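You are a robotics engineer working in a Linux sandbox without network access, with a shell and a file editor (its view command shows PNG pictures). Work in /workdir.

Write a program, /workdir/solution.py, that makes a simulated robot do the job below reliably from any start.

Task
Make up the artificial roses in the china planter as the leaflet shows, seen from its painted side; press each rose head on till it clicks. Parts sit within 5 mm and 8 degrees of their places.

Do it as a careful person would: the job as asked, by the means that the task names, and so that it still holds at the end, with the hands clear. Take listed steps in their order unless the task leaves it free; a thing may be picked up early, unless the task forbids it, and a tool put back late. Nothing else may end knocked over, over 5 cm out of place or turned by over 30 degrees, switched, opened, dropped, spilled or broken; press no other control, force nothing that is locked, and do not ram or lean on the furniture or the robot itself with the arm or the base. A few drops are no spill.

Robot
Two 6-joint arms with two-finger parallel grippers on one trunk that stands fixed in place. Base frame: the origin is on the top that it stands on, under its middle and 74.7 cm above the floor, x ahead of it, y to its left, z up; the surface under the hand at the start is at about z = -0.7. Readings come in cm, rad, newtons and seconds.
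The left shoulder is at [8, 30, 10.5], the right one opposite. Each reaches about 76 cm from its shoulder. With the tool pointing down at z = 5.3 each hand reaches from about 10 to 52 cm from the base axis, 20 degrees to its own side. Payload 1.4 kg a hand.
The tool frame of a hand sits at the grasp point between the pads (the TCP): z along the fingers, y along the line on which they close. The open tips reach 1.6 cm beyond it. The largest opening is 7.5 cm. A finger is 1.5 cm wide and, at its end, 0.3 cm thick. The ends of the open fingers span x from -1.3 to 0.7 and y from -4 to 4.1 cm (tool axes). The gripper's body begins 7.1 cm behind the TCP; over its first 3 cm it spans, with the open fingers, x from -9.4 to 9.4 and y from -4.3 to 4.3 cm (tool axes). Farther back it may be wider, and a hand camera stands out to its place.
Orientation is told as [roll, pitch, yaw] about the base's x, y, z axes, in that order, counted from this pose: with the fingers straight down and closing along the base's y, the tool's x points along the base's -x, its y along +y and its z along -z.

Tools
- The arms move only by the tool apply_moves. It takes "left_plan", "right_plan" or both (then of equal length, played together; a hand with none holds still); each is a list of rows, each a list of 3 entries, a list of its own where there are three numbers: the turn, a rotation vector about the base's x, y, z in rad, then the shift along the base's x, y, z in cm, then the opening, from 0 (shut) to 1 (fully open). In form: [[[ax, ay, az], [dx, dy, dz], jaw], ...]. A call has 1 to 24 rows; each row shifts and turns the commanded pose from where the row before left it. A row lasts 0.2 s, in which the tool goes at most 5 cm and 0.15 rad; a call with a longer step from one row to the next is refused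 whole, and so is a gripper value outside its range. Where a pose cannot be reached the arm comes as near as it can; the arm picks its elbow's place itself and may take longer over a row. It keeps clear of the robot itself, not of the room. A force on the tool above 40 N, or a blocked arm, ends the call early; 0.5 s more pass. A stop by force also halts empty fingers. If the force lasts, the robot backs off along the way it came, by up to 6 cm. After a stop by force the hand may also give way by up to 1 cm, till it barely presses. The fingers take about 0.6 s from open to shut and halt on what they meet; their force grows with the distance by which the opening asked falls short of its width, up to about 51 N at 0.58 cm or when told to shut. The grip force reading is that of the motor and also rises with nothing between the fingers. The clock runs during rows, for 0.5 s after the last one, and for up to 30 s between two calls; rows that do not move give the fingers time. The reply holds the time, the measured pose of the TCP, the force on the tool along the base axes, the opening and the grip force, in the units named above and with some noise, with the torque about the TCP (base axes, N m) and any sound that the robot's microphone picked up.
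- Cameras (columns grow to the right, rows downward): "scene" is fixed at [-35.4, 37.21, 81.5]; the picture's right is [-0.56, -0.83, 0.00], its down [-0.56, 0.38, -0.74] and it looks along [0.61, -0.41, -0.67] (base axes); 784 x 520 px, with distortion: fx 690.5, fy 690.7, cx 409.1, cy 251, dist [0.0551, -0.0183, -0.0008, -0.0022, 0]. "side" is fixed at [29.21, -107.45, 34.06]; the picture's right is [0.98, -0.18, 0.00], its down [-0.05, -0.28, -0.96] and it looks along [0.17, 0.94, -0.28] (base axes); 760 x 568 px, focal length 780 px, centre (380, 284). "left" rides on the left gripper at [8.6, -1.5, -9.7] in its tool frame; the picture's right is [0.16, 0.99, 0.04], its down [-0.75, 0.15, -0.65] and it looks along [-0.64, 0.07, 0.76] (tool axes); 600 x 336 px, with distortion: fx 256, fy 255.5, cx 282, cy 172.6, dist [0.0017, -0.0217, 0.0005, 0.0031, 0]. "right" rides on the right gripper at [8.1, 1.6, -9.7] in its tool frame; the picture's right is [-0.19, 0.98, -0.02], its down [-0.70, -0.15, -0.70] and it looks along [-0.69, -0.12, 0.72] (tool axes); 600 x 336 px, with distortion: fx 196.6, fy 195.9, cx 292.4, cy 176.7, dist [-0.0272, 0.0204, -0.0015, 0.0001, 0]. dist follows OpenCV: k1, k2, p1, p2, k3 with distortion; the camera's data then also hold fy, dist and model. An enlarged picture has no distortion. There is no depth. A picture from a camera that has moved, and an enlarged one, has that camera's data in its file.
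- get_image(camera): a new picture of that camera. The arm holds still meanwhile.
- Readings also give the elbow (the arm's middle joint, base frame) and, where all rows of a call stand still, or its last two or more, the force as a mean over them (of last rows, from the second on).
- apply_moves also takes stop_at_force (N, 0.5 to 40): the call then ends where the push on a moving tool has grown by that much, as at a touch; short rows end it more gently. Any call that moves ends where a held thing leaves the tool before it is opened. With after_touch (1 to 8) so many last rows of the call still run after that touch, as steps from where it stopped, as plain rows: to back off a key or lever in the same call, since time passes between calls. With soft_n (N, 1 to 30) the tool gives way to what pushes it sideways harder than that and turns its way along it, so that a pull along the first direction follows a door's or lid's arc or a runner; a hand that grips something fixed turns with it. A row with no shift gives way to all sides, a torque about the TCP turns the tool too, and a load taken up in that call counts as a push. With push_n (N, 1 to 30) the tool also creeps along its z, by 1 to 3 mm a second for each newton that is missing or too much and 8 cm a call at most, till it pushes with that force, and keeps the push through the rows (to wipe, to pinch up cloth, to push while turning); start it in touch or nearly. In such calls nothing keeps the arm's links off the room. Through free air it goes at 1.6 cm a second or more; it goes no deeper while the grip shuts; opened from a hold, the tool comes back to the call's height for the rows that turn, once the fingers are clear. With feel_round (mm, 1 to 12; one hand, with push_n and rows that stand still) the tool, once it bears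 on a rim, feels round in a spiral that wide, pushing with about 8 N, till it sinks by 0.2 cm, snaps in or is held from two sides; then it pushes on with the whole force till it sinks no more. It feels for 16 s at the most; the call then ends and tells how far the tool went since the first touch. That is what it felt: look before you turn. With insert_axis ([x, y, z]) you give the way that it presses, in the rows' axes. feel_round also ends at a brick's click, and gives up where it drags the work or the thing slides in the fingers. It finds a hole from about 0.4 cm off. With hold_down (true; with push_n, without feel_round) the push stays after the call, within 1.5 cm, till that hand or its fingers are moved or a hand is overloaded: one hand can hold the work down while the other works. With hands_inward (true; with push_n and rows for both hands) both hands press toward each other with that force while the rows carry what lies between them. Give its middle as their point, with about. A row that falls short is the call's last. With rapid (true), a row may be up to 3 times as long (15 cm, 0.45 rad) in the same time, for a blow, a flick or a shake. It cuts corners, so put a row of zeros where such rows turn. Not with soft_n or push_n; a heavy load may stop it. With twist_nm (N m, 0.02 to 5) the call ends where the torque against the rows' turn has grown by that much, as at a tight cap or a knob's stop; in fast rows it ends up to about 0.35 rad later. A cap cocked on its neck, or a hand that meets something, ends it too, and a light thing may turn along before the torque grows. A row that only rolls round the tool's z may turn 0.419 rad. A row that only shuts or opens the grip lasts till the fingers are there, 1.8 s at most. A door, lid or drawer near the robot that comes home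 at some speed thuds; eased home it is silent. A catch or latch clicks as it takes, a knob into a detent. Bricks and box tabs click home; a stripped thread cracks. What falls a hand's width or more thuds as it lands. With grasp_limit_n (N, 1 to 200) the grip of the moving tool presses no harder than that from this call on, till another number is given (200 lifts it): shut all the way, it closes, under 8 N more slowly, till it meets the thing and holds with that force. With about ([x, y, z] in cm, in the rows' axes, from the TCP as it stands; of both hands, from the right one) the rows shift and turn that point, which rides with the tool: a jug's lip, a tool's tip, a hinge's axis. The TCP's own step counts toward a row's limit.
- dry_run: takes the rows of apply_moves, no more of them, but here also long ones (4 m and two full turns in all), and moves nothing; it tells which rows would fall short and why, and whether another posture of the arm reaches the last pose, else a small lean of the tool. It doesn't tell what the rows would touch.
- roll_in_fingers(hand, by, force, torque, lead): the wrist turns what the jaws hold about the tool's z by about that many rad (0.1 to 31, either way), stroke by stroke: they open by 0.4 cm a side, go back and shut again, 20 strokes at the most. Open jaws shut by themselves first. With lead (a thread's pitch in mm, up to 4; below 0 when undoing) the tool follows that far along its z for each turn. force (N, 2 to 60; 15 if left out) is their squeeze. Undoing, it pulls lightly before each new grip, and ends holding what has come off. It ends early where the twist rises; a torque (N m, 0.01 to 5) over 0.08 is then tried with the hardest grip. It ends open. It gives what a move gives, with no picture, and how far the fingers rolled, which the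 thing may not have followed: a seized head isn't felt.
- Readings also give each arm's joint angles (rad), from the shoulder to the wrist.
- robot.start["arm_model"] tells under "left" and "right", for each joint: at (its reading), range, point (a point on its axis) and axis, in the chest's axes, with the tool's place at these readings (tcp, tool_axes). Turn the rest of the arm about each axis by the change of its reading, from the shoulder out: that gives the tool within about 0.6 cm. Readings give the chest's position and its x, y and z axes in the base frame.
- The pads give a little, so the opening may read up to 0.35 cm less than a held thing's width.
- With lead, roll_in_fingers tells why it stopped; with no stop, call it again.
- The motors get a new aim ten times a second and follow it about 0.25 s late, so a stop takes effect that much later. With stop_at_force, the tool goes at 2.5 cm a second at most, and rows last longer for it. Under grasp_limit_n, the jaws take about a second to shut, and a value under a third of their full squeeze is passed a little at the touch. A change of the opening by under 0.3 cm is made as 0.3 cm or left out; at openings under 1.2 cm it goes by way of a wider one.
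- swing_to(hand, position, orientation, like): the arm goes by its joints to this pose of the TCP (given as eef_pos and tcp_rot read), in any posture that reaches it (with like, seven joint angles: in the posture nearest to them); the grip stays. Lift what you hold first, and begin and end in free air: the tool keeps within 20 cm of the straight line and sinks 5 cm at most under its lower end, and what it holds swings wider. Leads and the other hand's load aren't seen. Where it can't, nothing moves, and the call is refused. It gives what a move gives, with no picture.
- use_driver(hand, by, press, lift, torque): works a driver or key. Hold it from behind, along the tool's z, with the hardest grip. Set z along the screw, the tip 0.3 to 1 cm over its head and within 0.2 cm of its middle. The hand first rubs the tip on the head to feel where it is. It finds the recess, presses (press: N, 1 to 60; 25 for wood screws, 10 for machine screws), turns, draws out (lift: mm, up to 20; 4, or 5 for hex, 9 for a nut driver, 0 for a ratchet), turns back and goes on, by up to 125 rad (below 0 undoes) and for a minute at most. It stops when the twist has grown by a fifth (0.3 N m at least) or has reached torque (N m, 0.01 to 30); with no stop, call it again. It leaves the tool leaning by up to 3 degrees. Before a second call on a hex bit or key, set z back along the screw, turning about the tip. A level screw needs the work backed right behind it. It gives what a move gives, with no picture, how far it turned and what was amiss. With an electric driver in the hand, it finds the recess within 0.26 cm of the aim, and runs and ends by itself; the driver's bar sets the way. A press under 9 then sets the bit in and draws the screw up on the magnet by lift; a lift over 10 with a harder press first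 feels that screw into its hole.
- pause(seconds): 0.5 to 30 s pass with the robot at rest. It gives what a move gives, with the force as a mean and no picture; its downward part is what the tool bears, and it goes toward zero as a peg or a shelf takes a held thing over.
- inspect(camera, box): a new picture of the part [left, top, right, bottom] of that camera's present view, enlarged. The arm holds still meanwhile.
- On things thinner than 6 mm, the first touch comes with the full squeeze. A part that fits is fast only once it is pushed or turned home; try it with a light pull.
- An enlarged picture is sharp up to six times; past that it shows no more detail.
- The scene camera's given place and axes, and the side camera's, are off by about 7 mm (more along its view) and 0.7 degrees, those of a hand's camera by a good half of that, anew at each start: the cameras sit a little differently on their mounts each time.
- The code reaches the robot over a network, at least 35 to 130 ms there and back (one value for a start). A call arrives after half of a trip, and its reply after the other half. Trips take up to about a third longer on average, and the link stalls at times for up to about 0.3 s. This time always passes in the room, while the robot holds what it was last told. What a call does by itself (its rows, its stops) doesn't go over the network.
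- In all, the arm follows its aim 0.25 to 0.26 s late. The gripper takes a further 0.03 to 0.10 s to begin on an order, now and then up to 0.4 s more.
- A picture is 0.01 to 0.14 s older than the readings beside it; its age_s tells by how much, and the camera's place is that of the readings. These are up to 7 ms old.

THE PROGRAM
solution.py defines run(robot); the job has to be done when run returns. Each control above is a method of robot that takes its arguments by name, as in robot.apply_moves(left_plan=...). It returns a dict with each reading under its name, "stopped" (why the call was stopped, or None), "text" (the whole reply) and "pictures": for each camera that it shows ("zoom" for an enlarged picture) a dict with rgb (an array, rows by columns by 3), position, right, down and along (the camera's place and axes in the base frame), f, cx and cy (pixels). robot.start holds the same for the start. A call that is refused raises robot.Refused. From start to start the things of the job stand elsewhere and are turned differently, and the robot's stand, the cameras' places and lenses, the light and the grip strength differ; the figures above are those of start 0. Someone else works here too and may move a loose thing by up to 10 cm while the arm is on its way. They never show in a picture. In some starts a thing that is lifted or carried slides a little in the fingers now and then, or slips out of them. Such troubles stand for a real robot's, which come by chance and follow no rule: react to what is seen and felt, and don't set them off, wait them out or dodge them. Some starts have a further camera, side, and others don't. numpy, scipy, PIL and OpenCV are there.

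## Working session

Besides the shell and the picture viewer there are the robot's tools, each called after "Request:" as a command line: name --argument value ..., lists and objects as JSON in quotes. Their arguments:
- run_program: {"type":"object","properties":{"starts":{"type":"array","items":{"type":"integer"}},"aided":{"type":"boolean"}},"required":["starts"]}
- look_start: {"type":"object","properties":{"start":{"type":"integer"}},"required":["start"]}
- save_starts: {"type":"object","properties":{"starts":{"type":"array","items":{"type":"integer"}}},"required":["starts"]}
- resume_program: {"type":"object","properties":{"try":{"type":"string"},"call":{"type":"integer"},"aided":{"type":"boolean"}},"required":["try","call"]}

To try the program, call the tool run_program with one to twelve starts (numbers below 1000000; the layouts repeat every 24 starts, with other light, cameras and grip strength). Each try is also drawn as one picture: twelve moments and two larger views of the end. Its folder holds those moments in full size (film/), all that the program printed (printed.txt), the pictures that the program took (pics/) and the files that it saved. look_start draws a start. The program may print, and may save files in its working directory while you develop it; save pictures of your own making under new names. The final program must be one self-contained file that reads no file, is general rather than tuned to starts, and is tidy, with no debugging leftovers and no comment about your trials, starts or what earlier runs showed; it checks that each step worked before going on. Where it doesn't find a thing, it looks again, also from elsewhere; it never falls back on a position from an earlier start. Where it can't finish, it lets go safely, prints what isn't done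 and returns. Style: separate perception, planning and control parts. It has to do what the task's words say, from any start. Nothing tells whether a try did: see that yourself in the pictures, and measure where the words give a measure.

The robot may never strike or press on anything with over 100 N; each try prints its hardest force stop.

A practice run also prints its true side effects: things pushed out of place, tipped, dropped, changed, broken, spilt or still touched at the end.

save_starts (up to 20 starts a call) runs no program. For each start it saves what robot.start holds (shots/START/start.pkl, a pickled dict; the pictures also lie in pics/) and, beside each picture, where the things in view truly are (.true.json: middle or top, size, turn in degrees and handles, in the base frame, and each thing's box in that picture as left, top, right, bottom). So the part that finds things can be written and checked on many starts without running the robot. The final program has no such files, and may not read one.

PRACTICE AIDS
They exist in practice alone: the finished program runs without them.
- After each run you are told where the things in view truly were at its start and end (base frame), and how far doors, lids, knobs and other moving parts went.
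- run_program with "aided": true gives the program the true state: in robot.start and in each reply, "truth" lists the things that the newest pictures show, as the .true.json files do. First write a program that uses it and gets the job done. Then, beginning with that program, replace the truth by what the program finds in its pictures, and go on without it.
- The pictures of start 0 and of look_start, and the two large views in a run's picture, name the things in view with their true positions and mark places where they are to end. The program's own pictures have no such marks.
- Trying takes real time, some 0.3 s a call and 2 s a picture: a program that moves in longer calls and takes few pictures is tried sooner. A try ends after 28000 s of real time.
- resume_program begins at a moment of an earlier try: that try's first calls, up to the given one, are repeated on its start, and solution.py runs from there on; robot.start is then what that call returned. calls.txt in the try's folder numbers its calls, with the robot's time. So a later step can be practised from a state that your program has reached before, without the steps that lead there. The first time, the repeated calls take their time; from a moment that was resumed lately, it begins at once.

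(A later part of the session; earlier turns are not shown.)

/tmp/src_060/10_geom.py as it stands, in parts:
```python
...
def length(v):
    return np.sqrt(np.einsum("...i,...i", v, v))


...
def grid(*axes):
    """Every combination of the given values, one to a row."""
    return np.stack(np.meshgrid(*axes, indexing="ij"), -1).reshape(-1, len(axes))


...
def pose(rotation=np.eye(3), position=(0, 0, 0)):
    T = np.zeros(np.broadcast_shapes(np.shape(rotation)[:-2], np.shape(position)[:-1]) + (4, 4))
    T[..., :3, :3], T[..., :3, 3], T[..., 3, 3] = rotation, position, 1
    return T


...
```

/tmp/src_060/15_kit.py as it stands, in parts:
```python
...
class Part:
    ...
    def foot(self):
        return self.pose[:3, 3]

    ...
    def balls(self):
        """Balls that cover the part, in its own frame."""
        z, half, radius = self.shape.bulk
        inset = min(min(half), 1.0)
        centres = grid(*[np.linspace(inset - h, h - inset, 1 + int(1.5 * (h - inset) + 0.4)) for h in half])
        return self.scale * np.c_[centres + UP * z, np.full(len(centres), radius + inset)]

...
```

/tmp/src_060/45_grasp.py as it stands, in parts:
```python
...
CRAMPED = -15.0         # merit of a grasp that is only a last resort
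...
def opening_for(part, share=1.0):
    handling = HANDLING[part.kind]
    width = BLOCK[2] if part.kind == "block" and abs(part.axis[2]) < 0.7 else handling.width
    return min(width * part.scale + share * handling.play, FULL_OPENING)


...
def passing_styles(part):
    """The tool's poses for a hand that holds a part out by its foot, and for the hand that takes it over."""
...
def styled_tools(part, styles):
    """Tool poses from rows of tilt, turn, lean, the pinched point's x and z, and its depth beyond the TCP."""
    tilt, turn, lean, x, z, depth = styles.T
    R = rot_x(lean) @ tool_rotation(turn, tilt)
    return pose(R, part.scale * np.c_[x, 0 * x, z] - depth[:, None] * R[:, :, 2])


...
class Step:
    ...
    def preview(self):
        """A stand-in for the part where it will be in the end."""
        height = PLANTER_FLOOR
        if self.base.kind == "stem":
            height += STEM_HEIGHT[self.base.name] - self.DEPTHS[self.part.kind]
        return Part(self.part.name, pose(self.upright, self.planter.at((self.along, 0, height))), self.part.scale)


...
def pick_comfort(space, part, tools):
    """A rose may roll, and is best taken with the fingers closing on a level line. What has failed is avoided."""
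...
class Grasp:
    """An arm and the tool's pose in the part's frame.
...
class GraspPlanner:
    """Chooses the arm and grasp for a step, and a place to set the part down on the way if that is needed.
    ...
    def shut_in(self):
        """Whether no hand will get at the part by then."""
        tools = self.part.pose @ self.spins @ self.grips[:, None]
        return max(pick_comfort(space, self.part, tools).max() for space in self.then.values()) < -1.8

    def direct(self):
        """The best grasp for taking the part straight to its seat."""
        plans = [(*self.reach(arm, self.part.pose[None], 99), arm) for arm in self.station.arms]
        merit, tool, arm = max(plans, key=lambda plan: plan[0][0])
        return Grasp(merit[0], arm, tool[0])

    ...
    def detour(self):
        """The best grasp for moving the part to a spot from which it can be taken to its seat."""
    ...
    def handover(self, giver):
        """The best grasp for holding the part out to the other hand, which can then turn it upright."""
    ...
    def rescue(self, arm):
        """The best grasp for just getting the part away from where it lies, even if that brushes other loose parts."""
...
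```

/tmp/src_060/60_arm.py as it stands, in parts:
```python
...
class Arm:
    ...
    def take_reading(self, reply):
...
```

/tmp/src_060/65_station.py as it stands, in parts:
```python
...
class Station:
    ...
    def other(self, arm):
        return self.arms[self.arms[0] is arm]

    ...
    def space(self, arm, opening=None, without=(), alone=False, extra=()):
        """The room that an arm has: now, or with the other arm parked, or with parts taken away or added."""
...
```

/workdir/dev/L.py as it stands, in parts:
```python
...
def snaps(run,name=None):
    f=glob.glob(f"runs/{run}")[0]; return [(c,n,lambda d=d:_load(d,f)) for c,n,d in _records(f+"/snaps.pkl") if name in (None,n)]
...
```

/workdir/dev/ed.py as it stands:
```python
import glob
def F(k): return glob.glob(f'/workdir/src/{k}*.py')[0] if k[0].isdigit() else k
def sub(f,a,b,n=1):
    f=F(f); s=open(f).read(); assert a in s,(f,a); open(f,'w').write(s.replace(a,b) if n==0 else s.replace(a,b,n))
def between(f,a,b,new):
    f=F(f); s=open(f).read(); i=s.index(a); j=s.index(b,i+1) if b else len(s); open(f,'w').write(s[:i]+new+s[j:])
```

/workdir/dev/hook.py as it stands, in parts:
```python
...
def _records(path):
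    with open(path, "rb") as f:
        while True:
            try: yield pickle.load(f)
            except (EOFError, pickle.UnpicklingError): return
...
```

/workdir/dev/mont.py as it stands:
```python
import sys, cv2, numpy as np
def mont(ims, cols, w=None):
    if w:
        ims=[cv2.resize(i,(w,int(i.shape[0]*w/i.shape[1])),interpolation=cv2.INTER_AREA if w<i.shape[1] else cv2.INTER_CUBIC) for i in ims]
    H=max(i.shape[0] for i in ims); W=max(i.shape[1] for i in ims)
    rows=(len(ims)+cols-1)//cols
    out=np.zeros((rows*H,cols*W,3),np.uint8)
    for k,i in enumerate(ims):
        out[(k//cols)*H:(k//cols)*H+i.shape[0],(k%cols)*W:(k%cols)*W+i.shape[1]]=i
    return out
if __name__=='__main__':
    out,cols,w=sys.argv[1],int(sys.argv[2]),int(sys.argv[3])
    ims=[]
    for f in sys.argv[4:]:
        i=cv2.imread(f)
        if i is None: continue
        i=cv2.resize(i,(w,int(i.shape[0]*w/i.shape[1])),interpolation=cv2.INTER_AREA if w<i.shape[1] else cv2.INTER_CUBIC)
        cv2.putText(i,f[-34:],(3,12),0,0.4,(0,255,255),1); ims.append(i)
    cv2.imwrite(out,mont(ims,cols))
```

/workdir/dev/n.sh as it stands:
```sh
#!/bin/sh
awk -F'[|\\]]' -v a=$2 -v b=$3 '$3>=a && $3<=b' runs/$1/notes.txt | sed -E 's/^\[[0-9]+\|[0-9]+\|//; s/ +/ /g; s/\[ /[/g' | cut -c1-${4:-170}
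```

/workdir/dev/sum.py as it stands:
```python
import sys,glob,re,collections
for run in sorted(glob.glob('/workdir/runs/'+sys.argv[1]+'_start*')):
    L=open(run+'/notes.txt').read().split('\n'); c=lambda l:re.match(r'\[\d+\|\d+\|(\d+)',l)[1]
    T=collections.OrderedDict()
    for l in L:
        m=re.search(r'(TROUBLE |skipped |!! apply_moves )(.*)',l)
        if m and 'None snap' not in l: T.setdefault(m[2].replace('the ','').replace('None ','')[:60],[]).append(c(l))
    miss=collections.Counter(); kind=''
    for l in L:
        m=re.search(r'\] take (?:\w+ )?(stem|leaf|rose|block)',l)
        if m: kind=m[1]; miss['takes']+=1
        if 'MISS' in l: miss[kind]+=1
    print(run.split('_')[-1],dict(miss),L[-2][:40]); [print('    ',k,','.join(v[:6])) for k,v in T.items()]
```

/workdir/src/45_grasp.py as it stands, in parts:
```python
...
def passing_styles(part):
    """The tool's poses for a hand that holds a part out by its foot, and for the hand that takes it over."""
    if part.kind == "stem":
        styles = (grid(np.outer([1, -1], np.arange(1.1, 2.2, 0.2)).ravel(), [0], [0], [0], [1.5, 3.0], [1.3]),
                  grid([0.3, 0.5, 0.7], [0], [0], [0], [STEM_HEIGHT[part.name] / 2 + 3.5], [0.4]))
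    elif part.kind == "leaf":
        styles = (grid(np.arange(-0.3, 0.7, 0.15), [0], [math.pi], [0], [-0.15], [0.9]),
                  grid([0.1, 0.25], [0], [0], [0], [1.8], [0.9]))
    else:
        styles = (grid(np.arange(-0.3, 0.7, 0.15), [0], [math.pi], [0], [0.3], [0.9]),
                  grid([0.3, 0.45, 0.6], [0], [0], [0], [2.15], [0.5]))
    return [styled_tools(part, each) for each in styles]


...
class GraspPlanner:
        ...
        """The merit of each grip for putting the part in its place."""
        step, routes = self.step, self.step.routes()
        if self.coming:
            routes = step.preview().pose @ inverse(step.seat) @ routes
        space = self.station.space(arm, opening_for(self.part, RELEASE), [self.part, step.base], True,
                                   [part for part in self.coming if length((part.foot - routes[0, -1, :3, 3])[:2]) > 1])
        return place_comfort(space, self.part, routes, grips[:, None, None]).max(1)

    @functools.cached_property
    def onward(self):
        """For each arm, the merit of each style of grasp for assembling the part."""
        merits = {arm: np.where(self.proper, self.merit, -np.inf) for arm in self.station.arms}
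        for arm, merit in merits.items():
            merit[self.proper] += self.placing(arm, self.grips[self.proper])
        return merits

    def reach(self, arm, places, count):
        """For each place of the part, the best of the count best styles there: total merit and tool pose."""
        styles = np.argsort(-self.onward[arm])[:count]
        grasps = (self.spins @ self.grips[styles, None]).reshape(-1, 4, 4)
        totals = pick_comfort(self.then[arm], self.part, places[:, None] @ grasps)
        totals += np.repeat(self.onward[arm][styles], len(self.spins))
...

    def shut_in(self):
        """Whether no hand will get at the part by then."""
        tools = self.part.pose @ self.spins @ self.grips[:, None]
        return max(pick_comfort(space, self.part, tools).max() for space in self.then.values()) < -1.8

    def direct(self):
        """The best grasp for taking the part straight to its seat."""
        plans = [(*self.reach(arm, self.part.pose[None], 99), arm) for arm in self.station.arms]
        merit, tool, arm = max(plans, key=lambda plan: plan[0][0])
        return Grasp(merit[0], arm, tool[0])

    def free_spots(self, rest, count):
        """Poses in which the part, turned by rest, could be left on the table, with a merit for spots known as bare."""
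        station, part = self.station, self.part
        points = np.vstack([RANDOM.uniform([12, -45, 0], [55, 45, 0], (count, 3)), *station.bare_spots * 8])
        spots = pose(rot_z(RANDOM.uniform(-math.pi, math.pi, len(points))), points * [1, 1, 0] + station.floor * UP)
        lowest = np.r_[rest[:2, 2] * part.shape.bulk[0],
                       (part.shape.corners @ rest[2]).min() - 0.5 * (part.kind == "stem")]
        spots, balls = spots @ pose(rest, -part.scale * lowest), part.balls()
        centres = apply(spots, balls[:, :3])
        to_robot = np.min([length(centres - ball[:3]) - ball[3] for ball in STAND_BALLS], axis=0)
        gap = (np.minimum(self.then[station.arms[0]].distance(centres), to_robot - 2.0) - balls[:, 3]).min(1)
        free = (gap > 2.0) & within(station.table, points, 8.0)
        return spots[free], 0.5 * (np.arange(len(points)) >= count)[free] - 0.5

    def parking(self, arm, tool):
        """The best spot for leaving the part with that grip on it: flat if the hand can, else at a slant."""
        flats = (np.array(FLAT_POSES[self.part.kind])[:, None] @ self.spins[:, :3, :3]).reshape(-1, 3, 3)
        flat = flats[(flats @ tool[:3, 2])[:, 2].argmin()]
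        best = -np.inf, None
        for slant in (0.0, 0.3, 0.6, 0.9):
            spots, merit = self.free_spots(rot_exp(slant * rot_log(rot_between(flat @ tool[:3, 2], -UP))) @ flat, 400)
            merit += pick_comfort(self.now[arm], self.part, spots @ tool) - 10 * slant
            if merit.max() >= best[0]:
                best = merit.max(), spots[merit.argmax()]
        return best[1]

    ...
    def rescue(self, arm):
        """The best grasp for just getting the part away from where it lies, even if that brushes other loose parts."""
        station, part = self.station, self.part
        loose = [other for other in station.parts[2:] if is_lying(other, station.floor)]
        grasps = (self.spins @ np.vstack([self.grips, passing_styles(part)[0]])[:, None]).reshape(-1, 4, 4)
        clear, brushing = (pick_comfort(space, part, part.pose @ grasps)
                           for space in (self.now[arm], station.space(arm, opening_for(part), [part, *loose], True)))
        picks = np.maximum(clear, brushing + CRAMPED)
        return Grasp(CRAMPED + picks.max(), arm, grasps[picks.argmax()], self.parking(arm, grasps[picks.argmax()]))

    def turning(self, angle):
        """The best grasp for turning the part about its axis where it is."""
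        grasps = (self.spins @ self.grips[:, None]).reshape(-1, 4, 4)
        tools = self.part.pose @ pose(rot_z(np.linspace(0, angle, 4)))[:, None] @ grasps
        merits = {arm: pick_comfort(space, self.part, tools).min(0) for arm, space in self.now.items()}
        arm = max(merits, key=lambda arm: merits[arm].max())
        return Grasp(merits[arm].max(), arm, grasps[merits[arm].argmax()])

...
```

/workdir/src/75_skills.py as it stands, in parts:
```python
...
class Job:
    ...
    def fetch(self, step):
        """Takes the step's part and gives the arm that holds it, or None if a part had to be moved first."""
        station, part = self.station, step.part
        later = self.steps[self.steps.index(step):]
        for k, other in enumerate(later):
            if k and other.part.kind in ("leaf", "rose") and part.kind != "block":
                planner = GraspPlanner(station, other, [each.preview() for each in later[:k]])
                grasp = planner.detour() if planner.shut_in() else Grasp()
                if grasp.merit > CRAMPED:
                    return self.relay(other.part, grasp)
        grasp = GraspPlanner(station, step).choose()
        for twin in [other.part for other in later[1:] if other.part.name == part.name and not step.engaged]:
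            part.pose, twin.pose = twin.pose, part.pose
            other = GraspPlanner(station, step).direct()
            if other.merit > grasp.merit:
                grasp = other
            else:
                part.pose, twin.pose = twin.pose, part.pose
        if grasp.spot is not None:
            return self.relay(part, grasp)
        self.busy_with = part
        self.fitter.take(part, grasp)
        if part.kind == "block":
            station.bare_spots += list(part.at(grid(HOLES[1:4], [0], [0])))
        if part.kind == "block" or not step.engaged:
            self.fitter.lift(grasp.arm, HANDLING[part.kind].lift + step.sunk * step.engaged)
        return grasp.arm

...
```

```bash
cd /workdir && python3 dev/sum.py 060; dev/n.sh 060_start252 900 960 175 | grep -v "sink\|enter"
```

```text
start245 {'takes': 12, 'stem': 7} [1433|240|869] END 336 MB
     pink rose is not where it was 276
     no hand can get at pink rose 780,786,796,802,812,818
start246 {'takes': 19, 'leaf': 4, 'rose': 3} [1425|125|1005] END 315 MB
start247 {'takes': 17, 'stem': 1, 'leaf': 2, 'rose': 2} [1378|119|876] END 298 MB
     pink rose is not where it was 614
start248 {'takes': 20, 'stem': 3, 'rose': 1} [1531|159|1008] END 318 MB
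     no free way for left arm 188
     fingers did not get to leaf 249
     fingers missed leaf 608
     yellow rose is not where it was 667
     fingers did not get to yellow rose 708
start249 {'takes': 15, 'stem': 1} [1283|105|846] END 311 MB
start250 {'takes': 20, 'stem': 2, 'leaf': 1, 'rose': 2} [1555|145|1077] END 327 MB
     block is not where it was 198
     stopped in row 9 (left hand): held thing left tool; commande 768
     yellow rose slipped out of fingers 770,820,900
     stopped in row 5 (left hand): held thing left tool; commande 818
     stopped in row 19 (left hand): held thing left tool; command 898
start251 {'takes': 18, 'stem': 1, 'leaf': 2} [1440|150|928] END 317 MB
     leaf is not where it was 598
start252 {'takes': 18, 'stem': 2, 'rose': 1} [1421|124|952] END 306 MB
start253 {'takes': 18, 'stem': 1, 'leaf': 2} [1623|195|1017] END 364 MB
     leaf stuck on medium stem 582
start254 {'takes': 16, 'stem': 1} [1391|164|827] END 300 MB
     no free way for right arm 217
     leaf has turned in fingers 448
start255 {'takes': 16, 'leaf': 1} [1309|117|854] END 336 MB
start256 {'takes': 16, 'leaf': 1} [1507|186|941] END 379 MB
     leaf is not where it was 510
900] place white rose 1.07 0.58 [47.1 7.02 14.85] [0.03 0. 1. ]
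900] check white rose offset 0.15 high 0.04 twist 0.0 True
900] take red rose -2.04 left tilt 0.75 [0.09 0.33 2.51] [13.71 -5.89 -0.42] None
904] place red rose 1.36 1.0 [13.63 -6.4 -0.41] [-0.01 -0. 1. ]
904] confirm [-0.4 0.04 0.34]
910] grip [0.08 -0.24 0.21] 3.65 [-0.3 0. 0.8] 16.2
912] carry -0.81 [-0.53 0.51 1.02 0.88 0.08 0.09]
916] joint 1 [0.88 0.89 0.81 0.86] [0.94, 0.78] rel [-0.85 -0.39 3.24] tilt [0.01 -0. ] [-0.01 -0.01] twist 0.0 slip [-0.05 -0.13 -0.43] cross 1.0
920] joint 0 [0.88 0.84 0.84 0.85] [1.0, 0.73] rel [0.04 -0.1 0.48] tilt [0.01 0. ] [-0. -0.01] twist 0.0 slip [0.03 0.01 -0.01] cross 1.0
926] straight [-0.01 0.04 0. ] 0.6 [2.7 -0.4 0.7]
927] press 4.0 0.99 0.19 [1.1 -0.8 5.1] 
928] !! apply_moves None snap
928] press 7.5 1.19 0.17 [1.7 -0.6 8.8] snap
932] back [-0.08 0.02 -0. ]
932] straight [0.07 -0. 0. ] 1.0 [2.4 -1.6 2.3]
937] place red rose 1.14 1.0 [48.97 2.4 18.21] [0.04 0.02 1. ]
937] check red rose offset 0.14 high 0.08 twist 0.0 True
941] place medium stem 1.47 [0.88 0.82] 0.94 [51.05 -2.03 1.04] [-0. -0.01 1. ]
941] place leaf 1.12 [0.8 0.85] 0.72 [51.06 -2.1 10.19] [-0. -0.01 1. ]
941] askew medium stem -4.95 twist -0.03 lean [1. 1.] 0.9
945] place medium stem 1.56 [0.88 0.88] 0.99 [47.14 7.05 0.83] [0. -0.01 1. ]
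945] place leaf 1.43 [0.87 0.81] 0.77 [47.19 6.98 10.32] [-0. -0.01 1. ]
945] askew medium stem 4.95 twist 0.0 lean [5. 4.] 0.93
949] place long stem 1.7 [0.93 0.87] 0.91 [49.3 2.78 0.75] [-0.01 -0.02 1. ]
949] place leaf 1.33 [0.79 0.67] 0.79 [49.22 2.54 13.71] [-0. -0.01 1. ]
949] askew long stem 0.0 twist -0.08 lean [-5. -10.] 0.48
952] END 306 MB
```

```bash
cd /workdir && grep -n "take \|TROUBLE\|pink" runs/060_start245/notes.txt | cut -d: -f2- | sed 's/^\[[0-9]*|[0-9]*|//' | tr -s ' ' | cut -c1-150 | head -70
```

```text
99] pink rose [0.67, 0.14, 0.06] [1.1]
138] pink rose [0.69, 0.15, 0.07] [1.2]
219] place pink rose 1.17 0.96 [ 46.7 -30.29 -0.34] [-0.03 -0.01 1. ]
233] colours 0.15 ['yellow', 'white', 'blue', 'red', 'pink']
235] colours 0.15 ['yellow', 'white', 'blue', 'red', 'pink']
235] take block -1.08 right tilt 0.15 [0. 0. 5.61] [ 17.53 -21.21 -0.45] None
272] take pink rose -3.07 right tilt 0.22 [-0.11 0. 2.58] [ 46.7 -30.29 -0.34] [ 17.37 -16.39 -0.4 ]
276] place pink rose 0.18 0.23 [ 45.7 -29.59 -0.46] [-0.03 -0.01 1. ]
276] TROUBLE the pink rose is not where it was
282] place pink rose 0.99 0.82 [ 45.25 -26.64 2.97] [ 0.01 -0.02 -1. ]
286] place pink rose 1.34 0.87 [ 45.23 -26.53 2.98] [-0. -0.02 -1. ]
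286] take long stem -1.26 right tilt 0.88 [ 0.22 -0.22 13.9 ] [41.7 16.48 -0.04] None
328] take medium stem -1.25 right tilt 0.49 [ 0.13 -0.13 12.83] [41.4 0.4 0.03] None
368] take medium stem -1.55 right tilt 0.88 [ 0.27 -0.15 12.73] [41.61 8.62 0.05] None
422] take short stem -0.82 left tilt 0.75 [-0.14 -0.24 8.09] [41.45 12.62 0.16] None
511] take short stem -0.83 right tilt 0.62 [ 0.16 -0.16 9.29] [41.64 4.54 -0.03] None
583] take leaf -1.82 right tilt 0.6 [-0.47 0.2 1.96] [34.83 7.53 -0.54] None
632] take leaf -2.44 right tilt 0.6 [0.47 0.2 1.96] [25.17 -6.09 -0.58] None
685] take leaf -2.78 right tilt 0.7 [-0.48 -0.33 1.91] [ 37.18 -29.55 9.87] None
702] take leaf -1.21 right tilt 0.5 [-0.36 -0.24 2.01] [18.29 3.34 -0.45] None
743] take yellow rose -1.17 right tilt 0.6 [0.07 0.27 2.51] [ 9.53 -52.19 -0.42] None
780] TROUBLE no hand can get at the pink rose
786] place pink rose 1.26 0.9 [ 45.36 -26.47 2.99] [-0.01 -0.02 -1. ]
786] TROUBLE no hand can get at the pink rose
792] place pink rose 1.34 0.9 [ 45.26 -26.64 3.15] [-0.01 -0.02 -1. ]
796] TROUBLE no hand can get at the pink rose
802] place pink rose 1.24 0.88 [ 45.34 -26.53 2.99] [-0. -0.02 -1. ]
802] TROUBLE no hand can get at the pink rose
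808] place pink rose 1.28 0.9 [ 45.35 -26.52 3.03] [-0. -0.01 -1. ]
812] TROUBLE no hand can get at the pink rose
818] place pink rose 1.29 0.85 [ 45.43 -26.52 2.99] [-0.01 -0.02 -1. ]
818] TROUBLE no hand can get at the pink rose
824] place pink rose 1.4 0.82 [ 45.28 -26.59 2.99] [ 0. -0.01 -1. ]
828] TROUBLE no hand can get at the pink rose
834] place pink rose 1.17 0.9 [ 45.32 -26.42 2.95] [ 0.03 -0.06 -1. ]
834] TROUBLE no hand can get at the pink rose
840] place pink rose 1.25 0.86 [ 45.39 -26.51 3.06] [ 0.02 -0.06 -1. ]
844] TROUBLE no hand can get at the pink rose
850] place pink rose 1.14 0.84 [ 45.39 -26.4 2.98] [-0.01 -0.06 -1. ]
850] TROUBLE no hand can get at the pink rose
856] place pink rose 1.18 0.89 [ 45.41 -26.35 2.91] [-0.02 -0.05 -1. ]
860] TROUBLE no hand can get at the pink rose
866] place pink rose 1.3 0.9 [ 45.33 -26.46 3.02] [ 0. -0.03 -1. ]
866] TROUBLE no hand can get at the pink rose
```

```bash
cd /workdir && python3 dev/show.py 060_start245:282,286,786,792
```

```text
  place pink rose 0.57 0.57 [ 45.77 -28.26   1.68] [ 0.03 -0.02 -1.  ]
  place pink rose 1.34 0.86 [ 45.22 -26.53   2.99] [ 0.   -0.02 -1.  ]
  place pink rose 1.26 0.9 [ 45.36 -26.47   2.99] [-0.01 -0.02 -1.  ]
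  place pink rose 1.34 0.9 [ 45.26 -26.65   3.16] [-0.01 -0.01 -1.  ]
```

View /tmp/m.png

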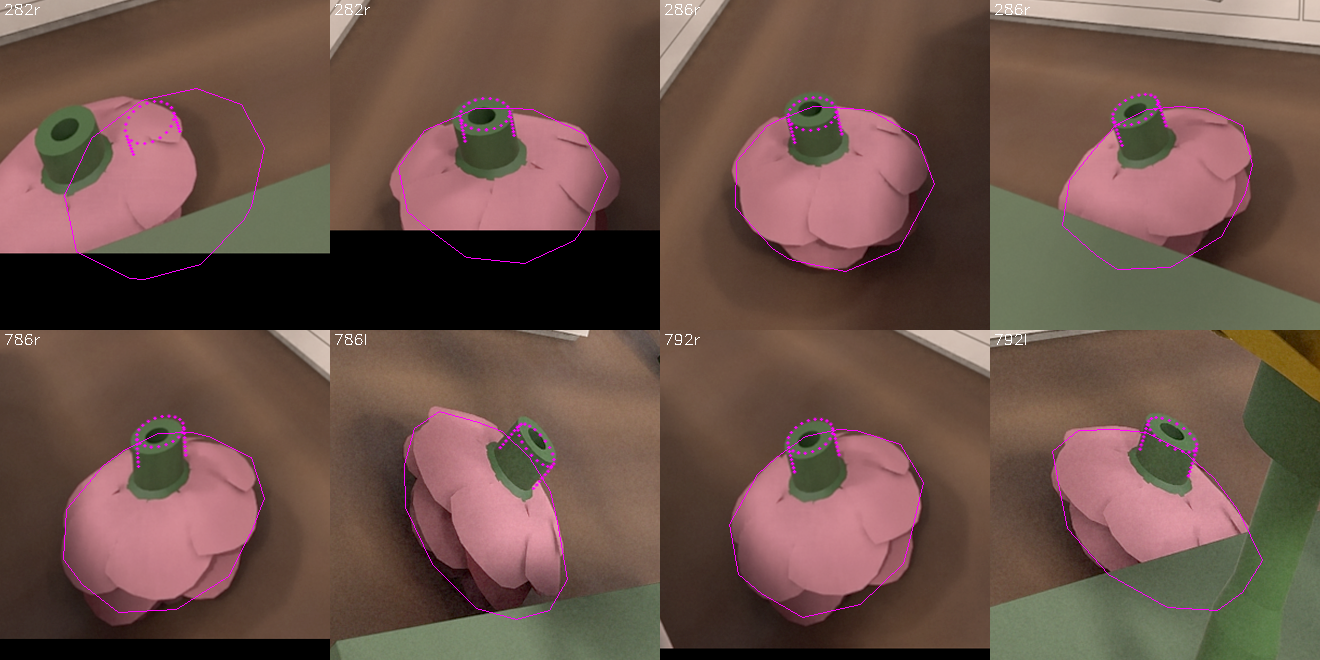

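```bash
cd /workdir && dev/n.sh 060_start245 215 277 150; ls dev; cat > /tmp/near.py <<'E'
exec(open('dev/L.py').read())
run='060_start245'
S=[s for s in snaps(run,'fetch')]
J=S[0][2]()[0]; st=J.station
rose=[p for p in st.parts if p.name=='pink rose'][0]; print(rose.middle, st.parts[0].foot)
for c,name,k,r in _records(f'runs/{run}/calls.pkl'):
    if 212<=c<=277 and 'left_eef_pos' in r:
        out=[]
        for a in st.arms:
            q0=a.joints; a.take_reading(r)
            b=a.balls(); d=(length(b[:,:3]-rose.middle)-b[:,3]-2.3); out.append((round(d.min(),1),int(d.argmin())))
        if min(out)[0]<8 or r.get('heard'): print(c,name,[x for x in k if 'plan' in x],out,r.get('heard'))
E
python3 /tmp/near.py
```

```text
215] place red rose 1.25 1.0 [29.08 -67.14 -0.2 ] [0.02 0.04 1. ]
219] place pink rose 1.17 0.96 [46.7 -30.29 -0.34] [-0.03 -0.01 1. ]
223] place yellow rose 1.25 0.97 [9.53 -52.19 -0.42] [-0.04 0.01 1. ]
227] place blue rose 1.3 1.0 [51.14 -52.32 -0.26] [0.07 0.02 1. ]
231] place white rose 1.3 0.89 [55.4 -62.57 -0.19] [0.01 0. 1. ]
233] colours 0.15 ['yellow', 'white', 'blue', 'red', 'pink']
235] colours 0.15 ['yellow', 'white', 'blue', 'red', 'pink']
235] take block -1.08 right tilt 0.15 [0. 0. 5.61] [17.53 -21.21 -0.45] None
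240] place block 1.73 [0.97] 0.93 [17.66 -21.35 -0.44] [-0.07 0. 1. ]
240] confirm [0.13 -0.12 -0.02]
244] grip [0.04 -0.02 -0.11] 5.06 [0.4 0.5 3.2] 36.7
246] carry -0.69 [0.2 0.3 1.72 1.1 -0.15 -1.3 ]
252] joint 1 [0.94 0.93 0.87 0.89 0.75 0.82] [0.95, 0.93] rel [-0.66 -1. 4.32] tilt [-0.21 0.11] [-0. 0.] twist 0.0 slip [0.04 0.36 -0.09] cross 0.99
257] dip [-0.12 -0.01 0. ] [1.7 -0.4 0.4]
259] block [-0.32 -0.3 -0.02] [-1.3 -3.1 -0.3]
261] block [-0.3 -0.41 -0.23] [-3.5 -0.9 -1.2]
262] block [0.16 -0.05 -0.16] [1.1 0.7 0.5]
264] block [0.47 0.08 0.02] [-1.5 -1.5 -1.4]
265] block [0.17 0.1 -0.09] [0.3 -0.2 0. ]
266] block [-0.06 0.08 0.05] [-0.6 -0.7 1.3]
267] down 0.92 [0.1 0.3 6.8]
272] place block 1.4 [0.97 0.93] 0.94 [37.42 -24.85 0.78] [-0.01 0. 1. ]
272] check block offset 0.07 high -0.07 twist -0.0 True
272] take pink rose -3.07 right tilt 0.22 [-0.11 0. 2.58] [46.7 -30.29 -0.34] [17.37 -16.39 -0.4 ]
276] place pink rose 0.18 0.23 [45.7 -29.59 -0.46] [-0.03 -0.01 1. ]
276] TROUBLE the pink rose is not where it was
L.py
aimdrift.py
ana4.py
ana4b.py
ask.py
b.sh
blk.py
build.py
calls.py
clean.py
close.py
det.py
ed.py
events.py
fake.py
fake2.py
feas.py
final.py
fit2.py
fit3.py
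fiterr.py
fitkin.py
fitkin2.py
hook.py
leafgrip.py
leafyaw.py
lean.py
lean2.py
lean3.py
lean4.py
lib.py
lowjoint.py
match.py
mont.py
n.sh
off.py
perview.py
ref.png
ref.py
refpose.npy
rosefit.py
rosejoint.py
rosepose.py
roseprof.py
rosetilt.py
show.py
stiff.py
sum.py
tab.py
tab2.py
thread.py
world.py
[ 46.65 -30.31   1.37] [ 37.47 -24.88  -0.34]
218 apply_moves ['right_plan'] [(np.float64(47.4), 49), (np.float64(4.9), 48)] None
234 apply_moves ['right_plan'] [(np.float64(47.5), 49), (np.float64(7.8), 48)] None
236 apply_moves ['left_plan'] [(np.float64(66.0), 2), (np.float64(7.8), 48)] None
265 apply_moves ['right_plan'] [(np.float64(26.2), 49), (np.float64(7.7), 48)] None
266 apply_moves ['right_plan'] [(np.float64(26.2), 49), (np.float64(7.0), 48)] None
267 apply_moves ['right_plan'] [(np.float64(26.2), 49), (np.float64(7.0), 48)] None
268 apply_moves ['right_plan'] [(np.float64(26.2), 49), (np.float64(6.4), 48)] None
269 apply_moves ['right_plan'] [(np.float64(26.2), 49), (np.float64(7.3), 48)] None
274 apply_moves ['right_plan'] [(np.float64(66.0), 2), (np.float64(2.6), 49)] None
275 apply_moves ['right_plan'] [(np.float64(66.0), 2), (np.float64(2.6), 49)] None
277 swing_to [] [(np.float64(66.0), 2), (np.float64(2.6), 49)] None
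```

```bash
cd /workdir && cat src/40_space.py | sed -n 1,100p; cat > /tmp/g.py <<'E'
exec(open('dev/L.py').read())
run='060_start245'
for c,n,get in snaps(run,'fetch'):
    if c not in (286,583,780): continue
    J,step=get(); st=J.station; other=[s for s in J.steps if s.part.name=='pink rose'][0]; part=other.part
    P=GraspPlanner(st,other)
    print(c,[round(P.rescue(a).merit,1) for a in st.arms],[round(P.handover(a).merit,1) for a in st.arms])
    styles=np.vstack([grid(np.arange(-0.9,1.3,0.15),[0],math.pi+np.arange(-0.6,0.61,0.2),[0],[0.3],[0.9]),grid(np.arange(-0.9,1.3,0.15),[0],math.pi+np.arange(-0.6,0.61,0.2),[0],[2.0],[0.5])])
    g=P.spins@styled_tools(part,styles)[:,None]
    for op in (opening_for(part),3.0):
      for a in st.arms:
        m=pick_comfort(st.space(a,op,[part],True),part,part.pose@g).max(1); k=np.argsort(-m)[:3]; print('  ',round(op,1),a.hand,m[k],styles[k][:,[0,2,4]].ravel())
E
python3 /tmp/g.py
```

```text
# =============================================================================================
# Planning
# =============================================================================================

FINGER_COUNT = 2 * len(FINGER_BALLS)
LINK_COUNT = len(UPPER_ARM_BALLS) + len(FOREARM_BALLS)
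JOINT_LEVER = np.array([45.0, 40.0, 35.0, 25.0, 20.0, 14.0])     # cm that the hand travels for a rad
TRAVEL_MARGIN = 2.5


class Space:
    """The room that one arm has: solids, a floor, the rest of the robot, and what the hand carries."""

    def __init__(self, arm, solids, floor, others, opening, load=None):
        self.chain, self.mount, self.failures = arm.chain, arm.mount, arm.failures
        self.floor, self.others = floor, others
        self.opening, self.load = opening, np.zeros((0, 4)) if load is None else load
        frames = inverse(np.array([place for place, _, _ in solids]))
        self.axes = np.float32(frames[:, :3, :3].transpose(2, 1, 0).reshape(3, -1))
        self.origins = np.float32(frames[:, :3, 3].T.ravel())
        self.halves = np.float32([half for _, half, _ in solids]).T.ravel()
        self.radii = np.float32([radius for _, _, radius in solids])

    def distance(self, points):
        """Distance from points to the nearest solid."""
        beyond = np.abs(np.float32(points.reshape(-1, 3)) @ self.axes + self.origins) - self.halves
        beyond = np.maximum(beyond, 0).reshape(len(beyond), 3, -1) ** 2
        return (np.sqrt(beyond[:, 0] + beyond[:, 1] + beyond[:, 2]) - self.radii).min(1).reshape(points.shape[:-1])

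    def gaps(self, q):
        """For each posture: the gap round the arm, that under its fingers, and that round its load."""
        links = self.chain.links(q)
        centres, radii = arm_balls(links, self.opening, self.mount)
        gap, height = self.distance(centres) - radii, centres[..., 2] - radii - self.floor
        height[:, :len(UPPER_ARM_BALLS)] = gap[:, :2] = np.inf
        gap = np.minimum(gap, self.robot_gap(centres, radii, LINK_COUNT))
        arm = np.minimum(gap.min(1), height[:, :-FINGER_COUNT].min(1) - BOARD_HEIGHT)
        load = np.full(len(q), np.inf)
        if len(self.load):
            points, radii = apply(links[-1], self.load[:, :3]), self.load[:, 3]
            both = np.concatenate([centres[:, :LINK_COUNT], points], 1)
            own = self.robot_gap(both, np.r_[np.zeros(LINK_COUNT), radii], LINK_COUNT)[:, LINK_COUNT:]
            above = points[..., 2] - self.floor - BOARD_HEIGHT
            load = np.minimum(np.minimum(self.distance(points), above) - radii, own).min(1)
        return arm, height[:, -FINGER_COUNT:].min(1), load

    def robot_gap(self, centres, radii, first):
        """Gap to the mast and the other arm and, from ball number first on, to this arm's foot and upper arm."""
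        out, up = length(centres[..., :2]), centres[..., 2]
        gap = np.min([np.hypot(np.maximum(out - radius, 0), np.maximum(up - top, 0)) for radius, top in MAST], axis=0)
        if len(self.others):
            apart = cdist(centres.reshape(-1, 3), self.others[:, :3]) - self.others[:, 3] - 1.0
            gap = np.minimum(gap, apart.min(1).reshape(gap.shape))
        hand = centres[:, first:]
        foot = length(np.maximum(np.abs(hand - self.chain.foot * [1, 1, 0]) - [2.2, 9.0, 3.5], 0)) - 3.0
        shoulder, bone = centres[:, :1], centres[:, len(UPPER_ARM_BALLS) - 1, None] - centres[:, :1]
        along = np.clip(((hand - shoulder) * bone).sum(-1, keepdims=True) / UPPER_ARM ** 2, 0, 1)
        gap[:, first:] = np.minimum(gap[:, first:], np.minimum(foot, length(hand - shoulder - along * bone) - 4.6))
        return gap - radii

    def clearance(self, q):
        arm, under, load = self.gaps(np.atleast_2d(q))
        return np.min([arm, under - BOARD_HEIGHT, load], axis=0)


def travel(a, b):
    return length((a - b) * JOINT_LEVER)


def plan_path(space, start, goal):
    """Joint waypoints from start to goal that keep clear, by less than the usual margin if need be, or None."""
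    paths = (search_path(space, start, goal, share * TRAVEL_MARGIN) for share in (1, 1, 1, 0.8, 0.8, 0.6, 0.6))
    return next(filter(None, paths), None)


def search_path(space, start, goal, margin):
    """Looks for a path through random postures. The margin that it keeps tapers off at tight ends."""
    ends = np.array([start, goal])
    tools, tight = space.chain.forward(ends), np.minimum(space.clearance(ends), margin)

    def fits(q):
        away = np.stack([travel(q, start), travel(q, goal)], 1)
        needed = np.minimum((tight - 0.25 + 0.13 * np.maximum(away - 2, 0)).min(1), margin)
        return (space.clearance(q) >= needed) & (space.chain.is_usual(q, -0.05) | (away.min(1) < 10))

    def passes(a, b):
        q = np.linspace(a, b, 3 + int(travel(a, b) / 1.5))
        return fits(q[2::5]).all() and fits(q).all()

    if passes(start, goal):
        return [goal]
    nodes, verdicts = ends, {}
    for count in (12, 40, 120):
        shifts = RANDOM.normal([0, 0, 7], [5, 5, 5], (count, 2, 3)) * RANDOM.uniform(0.3, 1.5, (count, 2, 1))
        raised = space.chain.solve(shifted(tools, shifts))[0].reshape(-1, 6)
        between = start + RANDOM.uniform(-0.1, 1.1, (2 * count, 1)) * (goal - start)
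        between += RANDOM.normal([0, -0.45, 0, 0, 0, 0], [0.15, 0.35, 0.3, 0.3, 0.2, 0.2], between.shape)
        fresh = np.clip(np.vstack([raised, between]), space.chain.low + 0.1, space.chain.high - 0.06)
286 [np.float64(-inf), np.float64(-15.4)] [-inf, np.float64(-6.8)]
   6.2 left [-inf -inf -inf] [-0.9   2.54  0.3  -0.9   2.74  0.3  -0.9   2.94  0.3 ]
   6.2 right [-0.41 -0.44 -0.45] [0.3  3.14 0.3  0.45 3.14 0.3  0.15 3.14 0.3 ]
   3.0 left [-inf -inf -inf] [-0.9   2.54  0.3  -0.9   2.74  0.3  -0.9   2.94  0.3 ]
   3.0 right [-0.41 -0.44 -0.45] [0.3  3.14 0.3  0.45 3.14 0.3  0.15 3.14 0.3 ]
583 [np.float64(-inf), np.float64(-15.9)] [-inf, np.float64(-9.3)]
   6.2 left [-inf -inf -inf] [-0.9   2.54  0.3  -0.9   2.74  0.3  -0.9   2.94  0.3 ]
   6.2 right [-0.94 -0.97 -0.98] [0.15 3.14 0.3  0.15 3.14 2.   0.3  3.14 0.3 ]
   3.0 left [-inf -inf -inf] [-0.9   2.54  0.3  -0.9   2.74  0.3  -0.9   2.94  0.3 ]
   3.0 right [-0.86 -0.87 -0.9 ] [0.15 3.14 0.3  0.3  3.14 0.3  0.   3.14 2.  ]
780 [np.float64(-inf), np.float64(-inf)] [-inf, -inf]
   6.2 left [-inf -inf -inf] [-0.9   2.54  0.3  -0.9   2.74  0.3  -0.9   2.94  0.3 ]
   6.2 right [-35.91   -inf   -inf] [-0.45  3.54  0.3  -0.9   2.54  0.3  -0.9   2.94  0.3 ]
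   3.0 left [-inf -inf -inf] [-0.9   2.54  0.3  -0.9   2.74  0.3  -0.9   2.94  0.3 ]
   3.0 right [-40.37   -inf   -inf] [-0.15  3.14  2.   -0.9   2.54  0.3  -0.9   2.94  0.3 ]
```

```bash
cd /workdir && python3 - <<'E'
exec(open('dev/ed.py').read())
between('45','    def shut_in(self):','    def direct(self):','''    @functools.cached_property
    def every_grasp(self):
        """All ways to get hold of the part, also those by its foot."""
        return (self.spins @ np.vstack([self.grips, passing_styles(self.part)[0]])[:, None]).reshape(-1, 4, 4)

''')
sub('45','''        grasps = (self.spins @ np.vstack([self.grips, passing_styles(part)[0]])[:, None]).reshape(-1, 4, 4)
        clear''','''        clear''')
sub('45','''        station, part = self.station, self.part
        loose = [other''','''        station, part, grasps = self.station, self.part, self.every_grasp
        loose = [other''')
sub('45','''    def turning(self, angle):''','''    def clearing(self):
        """A grasp for moving the part away now, if the coming parts would shut it in; else None."""
        later = max(pick_comfort(space, self.part, self.part.pose @ self.every_grasp).max()
                    for space in self.then.values())
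        if later < -1.8 and (grasp := self.detour()).merit > CRAMPED:
            return grasp
        if later < CRAMPED:
            grasp = max(map(self.rescue, self.station.arms), key=lambda grasp: grasp.merit)
            return grasp if grasp.merit > 2 * CRAMPED else None
        return None

    def turning(self, angle):''')
sub('45','merit += pick_comfort(self.now[arm], self.part, spots @ tool) - 10 * slant','merit += pick_comfort(self.then[arm], self.part, spots @ tool) - 10 * slant')
sub('45','''grid(np.arange(-0.3, 0.7, 0.15), [0], [math.pi], [0], [0.3], [0.9]),''','''grid(np.arange(-0.45, 0.7, 0.15), [0], math.pi + np.array([-0.4, 0, 0.4]), [0], [0.3], [0.9]),''')
sub('75','''                planner = GraspPlanner(station, other, [each.preview() for each in later[:k]])
                grasp = planner.detour() if planner.shut_in() else Grasp()
                if grasp.merit > CRAMPED:
''','''                grasp = GraspPlanner(station, other, [each.preview() for each in later[:k]]).clearing()
                if grasp:
''')
E
S=660 R=8 python3 dev/show.py 060_start252:949; cat dev/leafyaw.py | head -40
```

```text
  place long stem 1.7 [0.93 0.87] 0.91 [49.29  2.78  0.75] [-0.01 -0.02  1.  ]
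  place leaf 1.34 [0.79 0.67] 0.79 [49.23  2.54 13.71] [-0.   -0.01  1.  ]
exec(open('dev/L.py').read())
for run in sorted(glob.glob('runs/'+sys.argv[1])):
    if not os.path.isdir(run): continue
    last={}; P=None; out={}
    for c,n,k,r in _records(run+'/calls.pkl'):
        for t in r.get('truth') or []:
            if t['name']=='china planter': P=true_part(t)
        for t in r.get('truth') or []:
            if t['name']=='leaf pair' and P:
                l=apply(inverse(P.pose),np.array(t['centre'])); j=int(np.abs(HOLES*P.scale-l[0]).argmin())
                if abs(l[1])<1 and 9<l[2]<(STEM_HEIGHT[STEM_ROW[j]]-3.2)*P.scale:
                    y=round(np.degrees(wrap(np.radians(t['yaw']-P.t['yaw']),math.pi)))
                    if abs(y-last.get(j,99))>=2: out.setdefault(j,[]).append(f'{c}:{y}'); last[j]=y
    print(run); [print('  ',j,' '.join(v)) for j,v in out.items()]
```

View /tmp/m.png

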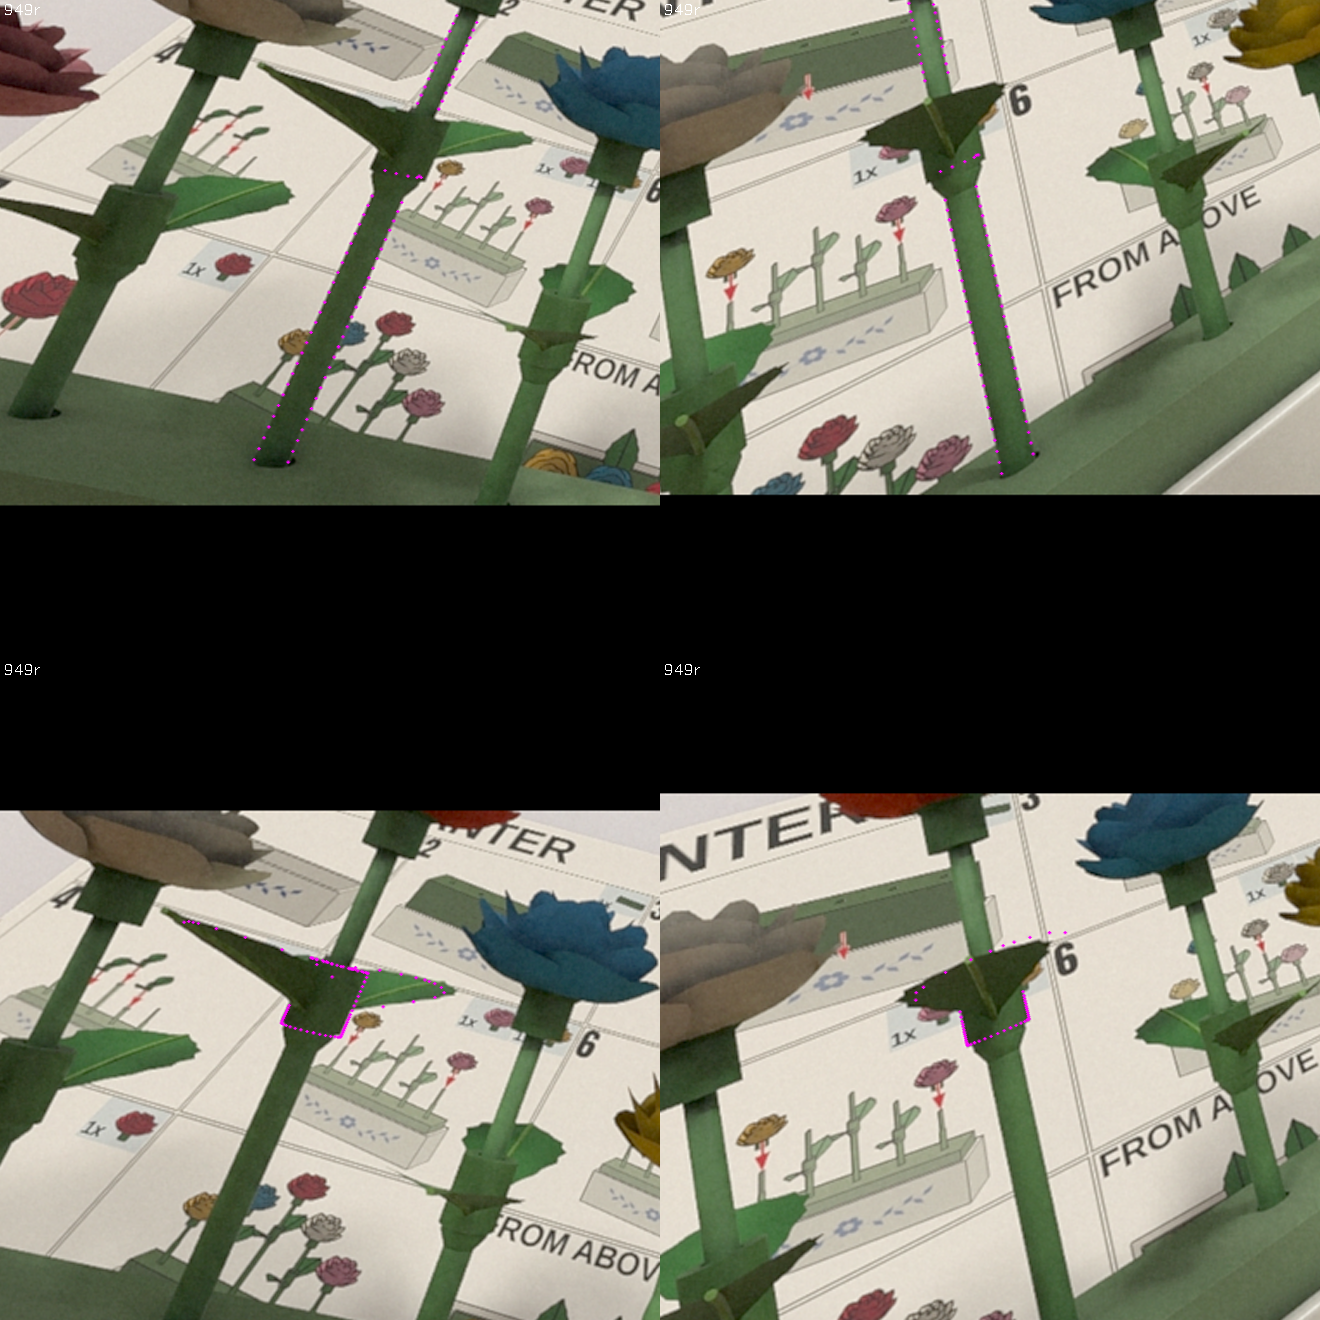

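```bash
cd /workdir && ls runs/060_start252; cat dev/final.py | head -40; sed -n 196,222p src/40_space.py; grep -h "askew" runs/05[69]*/notes.txt runs/060*/notes.txt | awk '{print $7}' | sort -n | uniq -c | tr '\n' ';' | tr -s ' '
```

```text
calls.pkl
calls.txt
film
film.png
notes.txt
pics
printed.txt
snaps.pkl
solution.py
exec(open('dev/L.py').read())
def final(run):
    T={}
    for c,n,k,r in _records(run+'/calls.pkl'):
        now={}
        for t in r.get('truth') or []: now.setdefault(t['name'],[]).append(t)
        T.update(now)
    P=true_part(T['china planter'][0]); out=[]
    for ts in T.values():
        for t in ts:
            p=true_part(t)
            if p and p.kind!='planter':
                l=apply(inverse(P.pose),np.array(t['centre'])); k=np.abs(HOLES*P.scale-l[0]).argmin()
                out.append((k,l[2],'%d %s d=%.2f,%.2f foot %.2f top %.2f tilt %d'%(k,p.name,l[0]-HOLES[k]*P.scale,l[1],(l[2]-t['size'][2]/2)/P.scale,(l[2]+t['size'][2]/2)/P.scale,t['tilt'])+(' yaw %d'%np.degrees(wrap(np.radians(t['yaw']-P.t['yaw']),math.pi)) if p.kind in('leaf','block') else '')))
    for o in sorted(out): print(o[2])
if __name__=='__main__': final('runs/'+sys.argv[1])
def plan_watch(space, arm, points, screens, things, beside, elevation):
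    """A posture from which the arm's camera sees the points, from another side than the eyes beside do.

    elevation is the range of angles at which it may look down. Screens and things must not stand in
    front of the points, and things had better not stand behind them. Gives the posture's merit too.
    """
    middle, count = points.mean(0), 12000
    up, away = RANDOM.uniform(*elevation, count), RANDOM.uniform(11 + length(points - middle).max(), 65, count)
    rays = heading(RANDOM.uniform(-math.pi, math.pi, count)) * np.cos(up)[:, None] + np.sin(up)[:, None] * UP
    eyes, merit = middle + rays * away[:, None], -np.maximum(away - 22, 0) / 50
    if len(beside):
        apart = np.min([np.abs(np.sin(bearing(rays) - bearing(eye - middle))) for eye in beside], axis=0)
        merit += 2.0 * np.sqrt(np.minimum(apart, 0.9))
    kept, q = postures_facing(arm, eyes, points, space.opening)
    merit = merit[kept] - travel(q, arm.joints) / 400
    order = np.argsort(-merit)[:500]
    order = order[space.clearance(q[order]) > TRAVEL_MARGIN] if len(order) else order
    if not len(order):
        return -np.inf, None
    eyes = np.repeat(eyes[kept[order]], len(points), axis=0)
    lines = np.tile(points, (len(order), 1)) - eyes
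    thing = first_hit(eyes, unit(lines), None, things)
    screen = first_hit(eyes, unit(lines), np.vstack([space.others[:-FINGER_COUNT], STAND_BALLS]), screens)
    hidden = (np.minimum(thing, screen) < length(lines) - 0.3).reshape(len(order), -1).mean(1)
    merit = merit[order] - 2.5 * hidden - np.isfinite(thing).reshape(len(order), -1).mean(1)
    best = np.argmax(merit - 99 * (hidden > 0.7))
    return (merit[best], q[order[best]]) if hidden[best] <= 0.7 else (-np.inf, None)
 1 -0.82; 1 -0.16; 1 -0.12; 1 -0.08; 2 -0.06; 4 -0.05; 7 -0.04; 16 -0.03; 26 -0.02; 23 -0.01; 14 -0.0; 14 0.0; 19 0.01; 14 0.02; 12 0.03; 6 0.04; 2 0.05; 2 0.06; 1 0.09; 1 0.1; 1 0.22;
```

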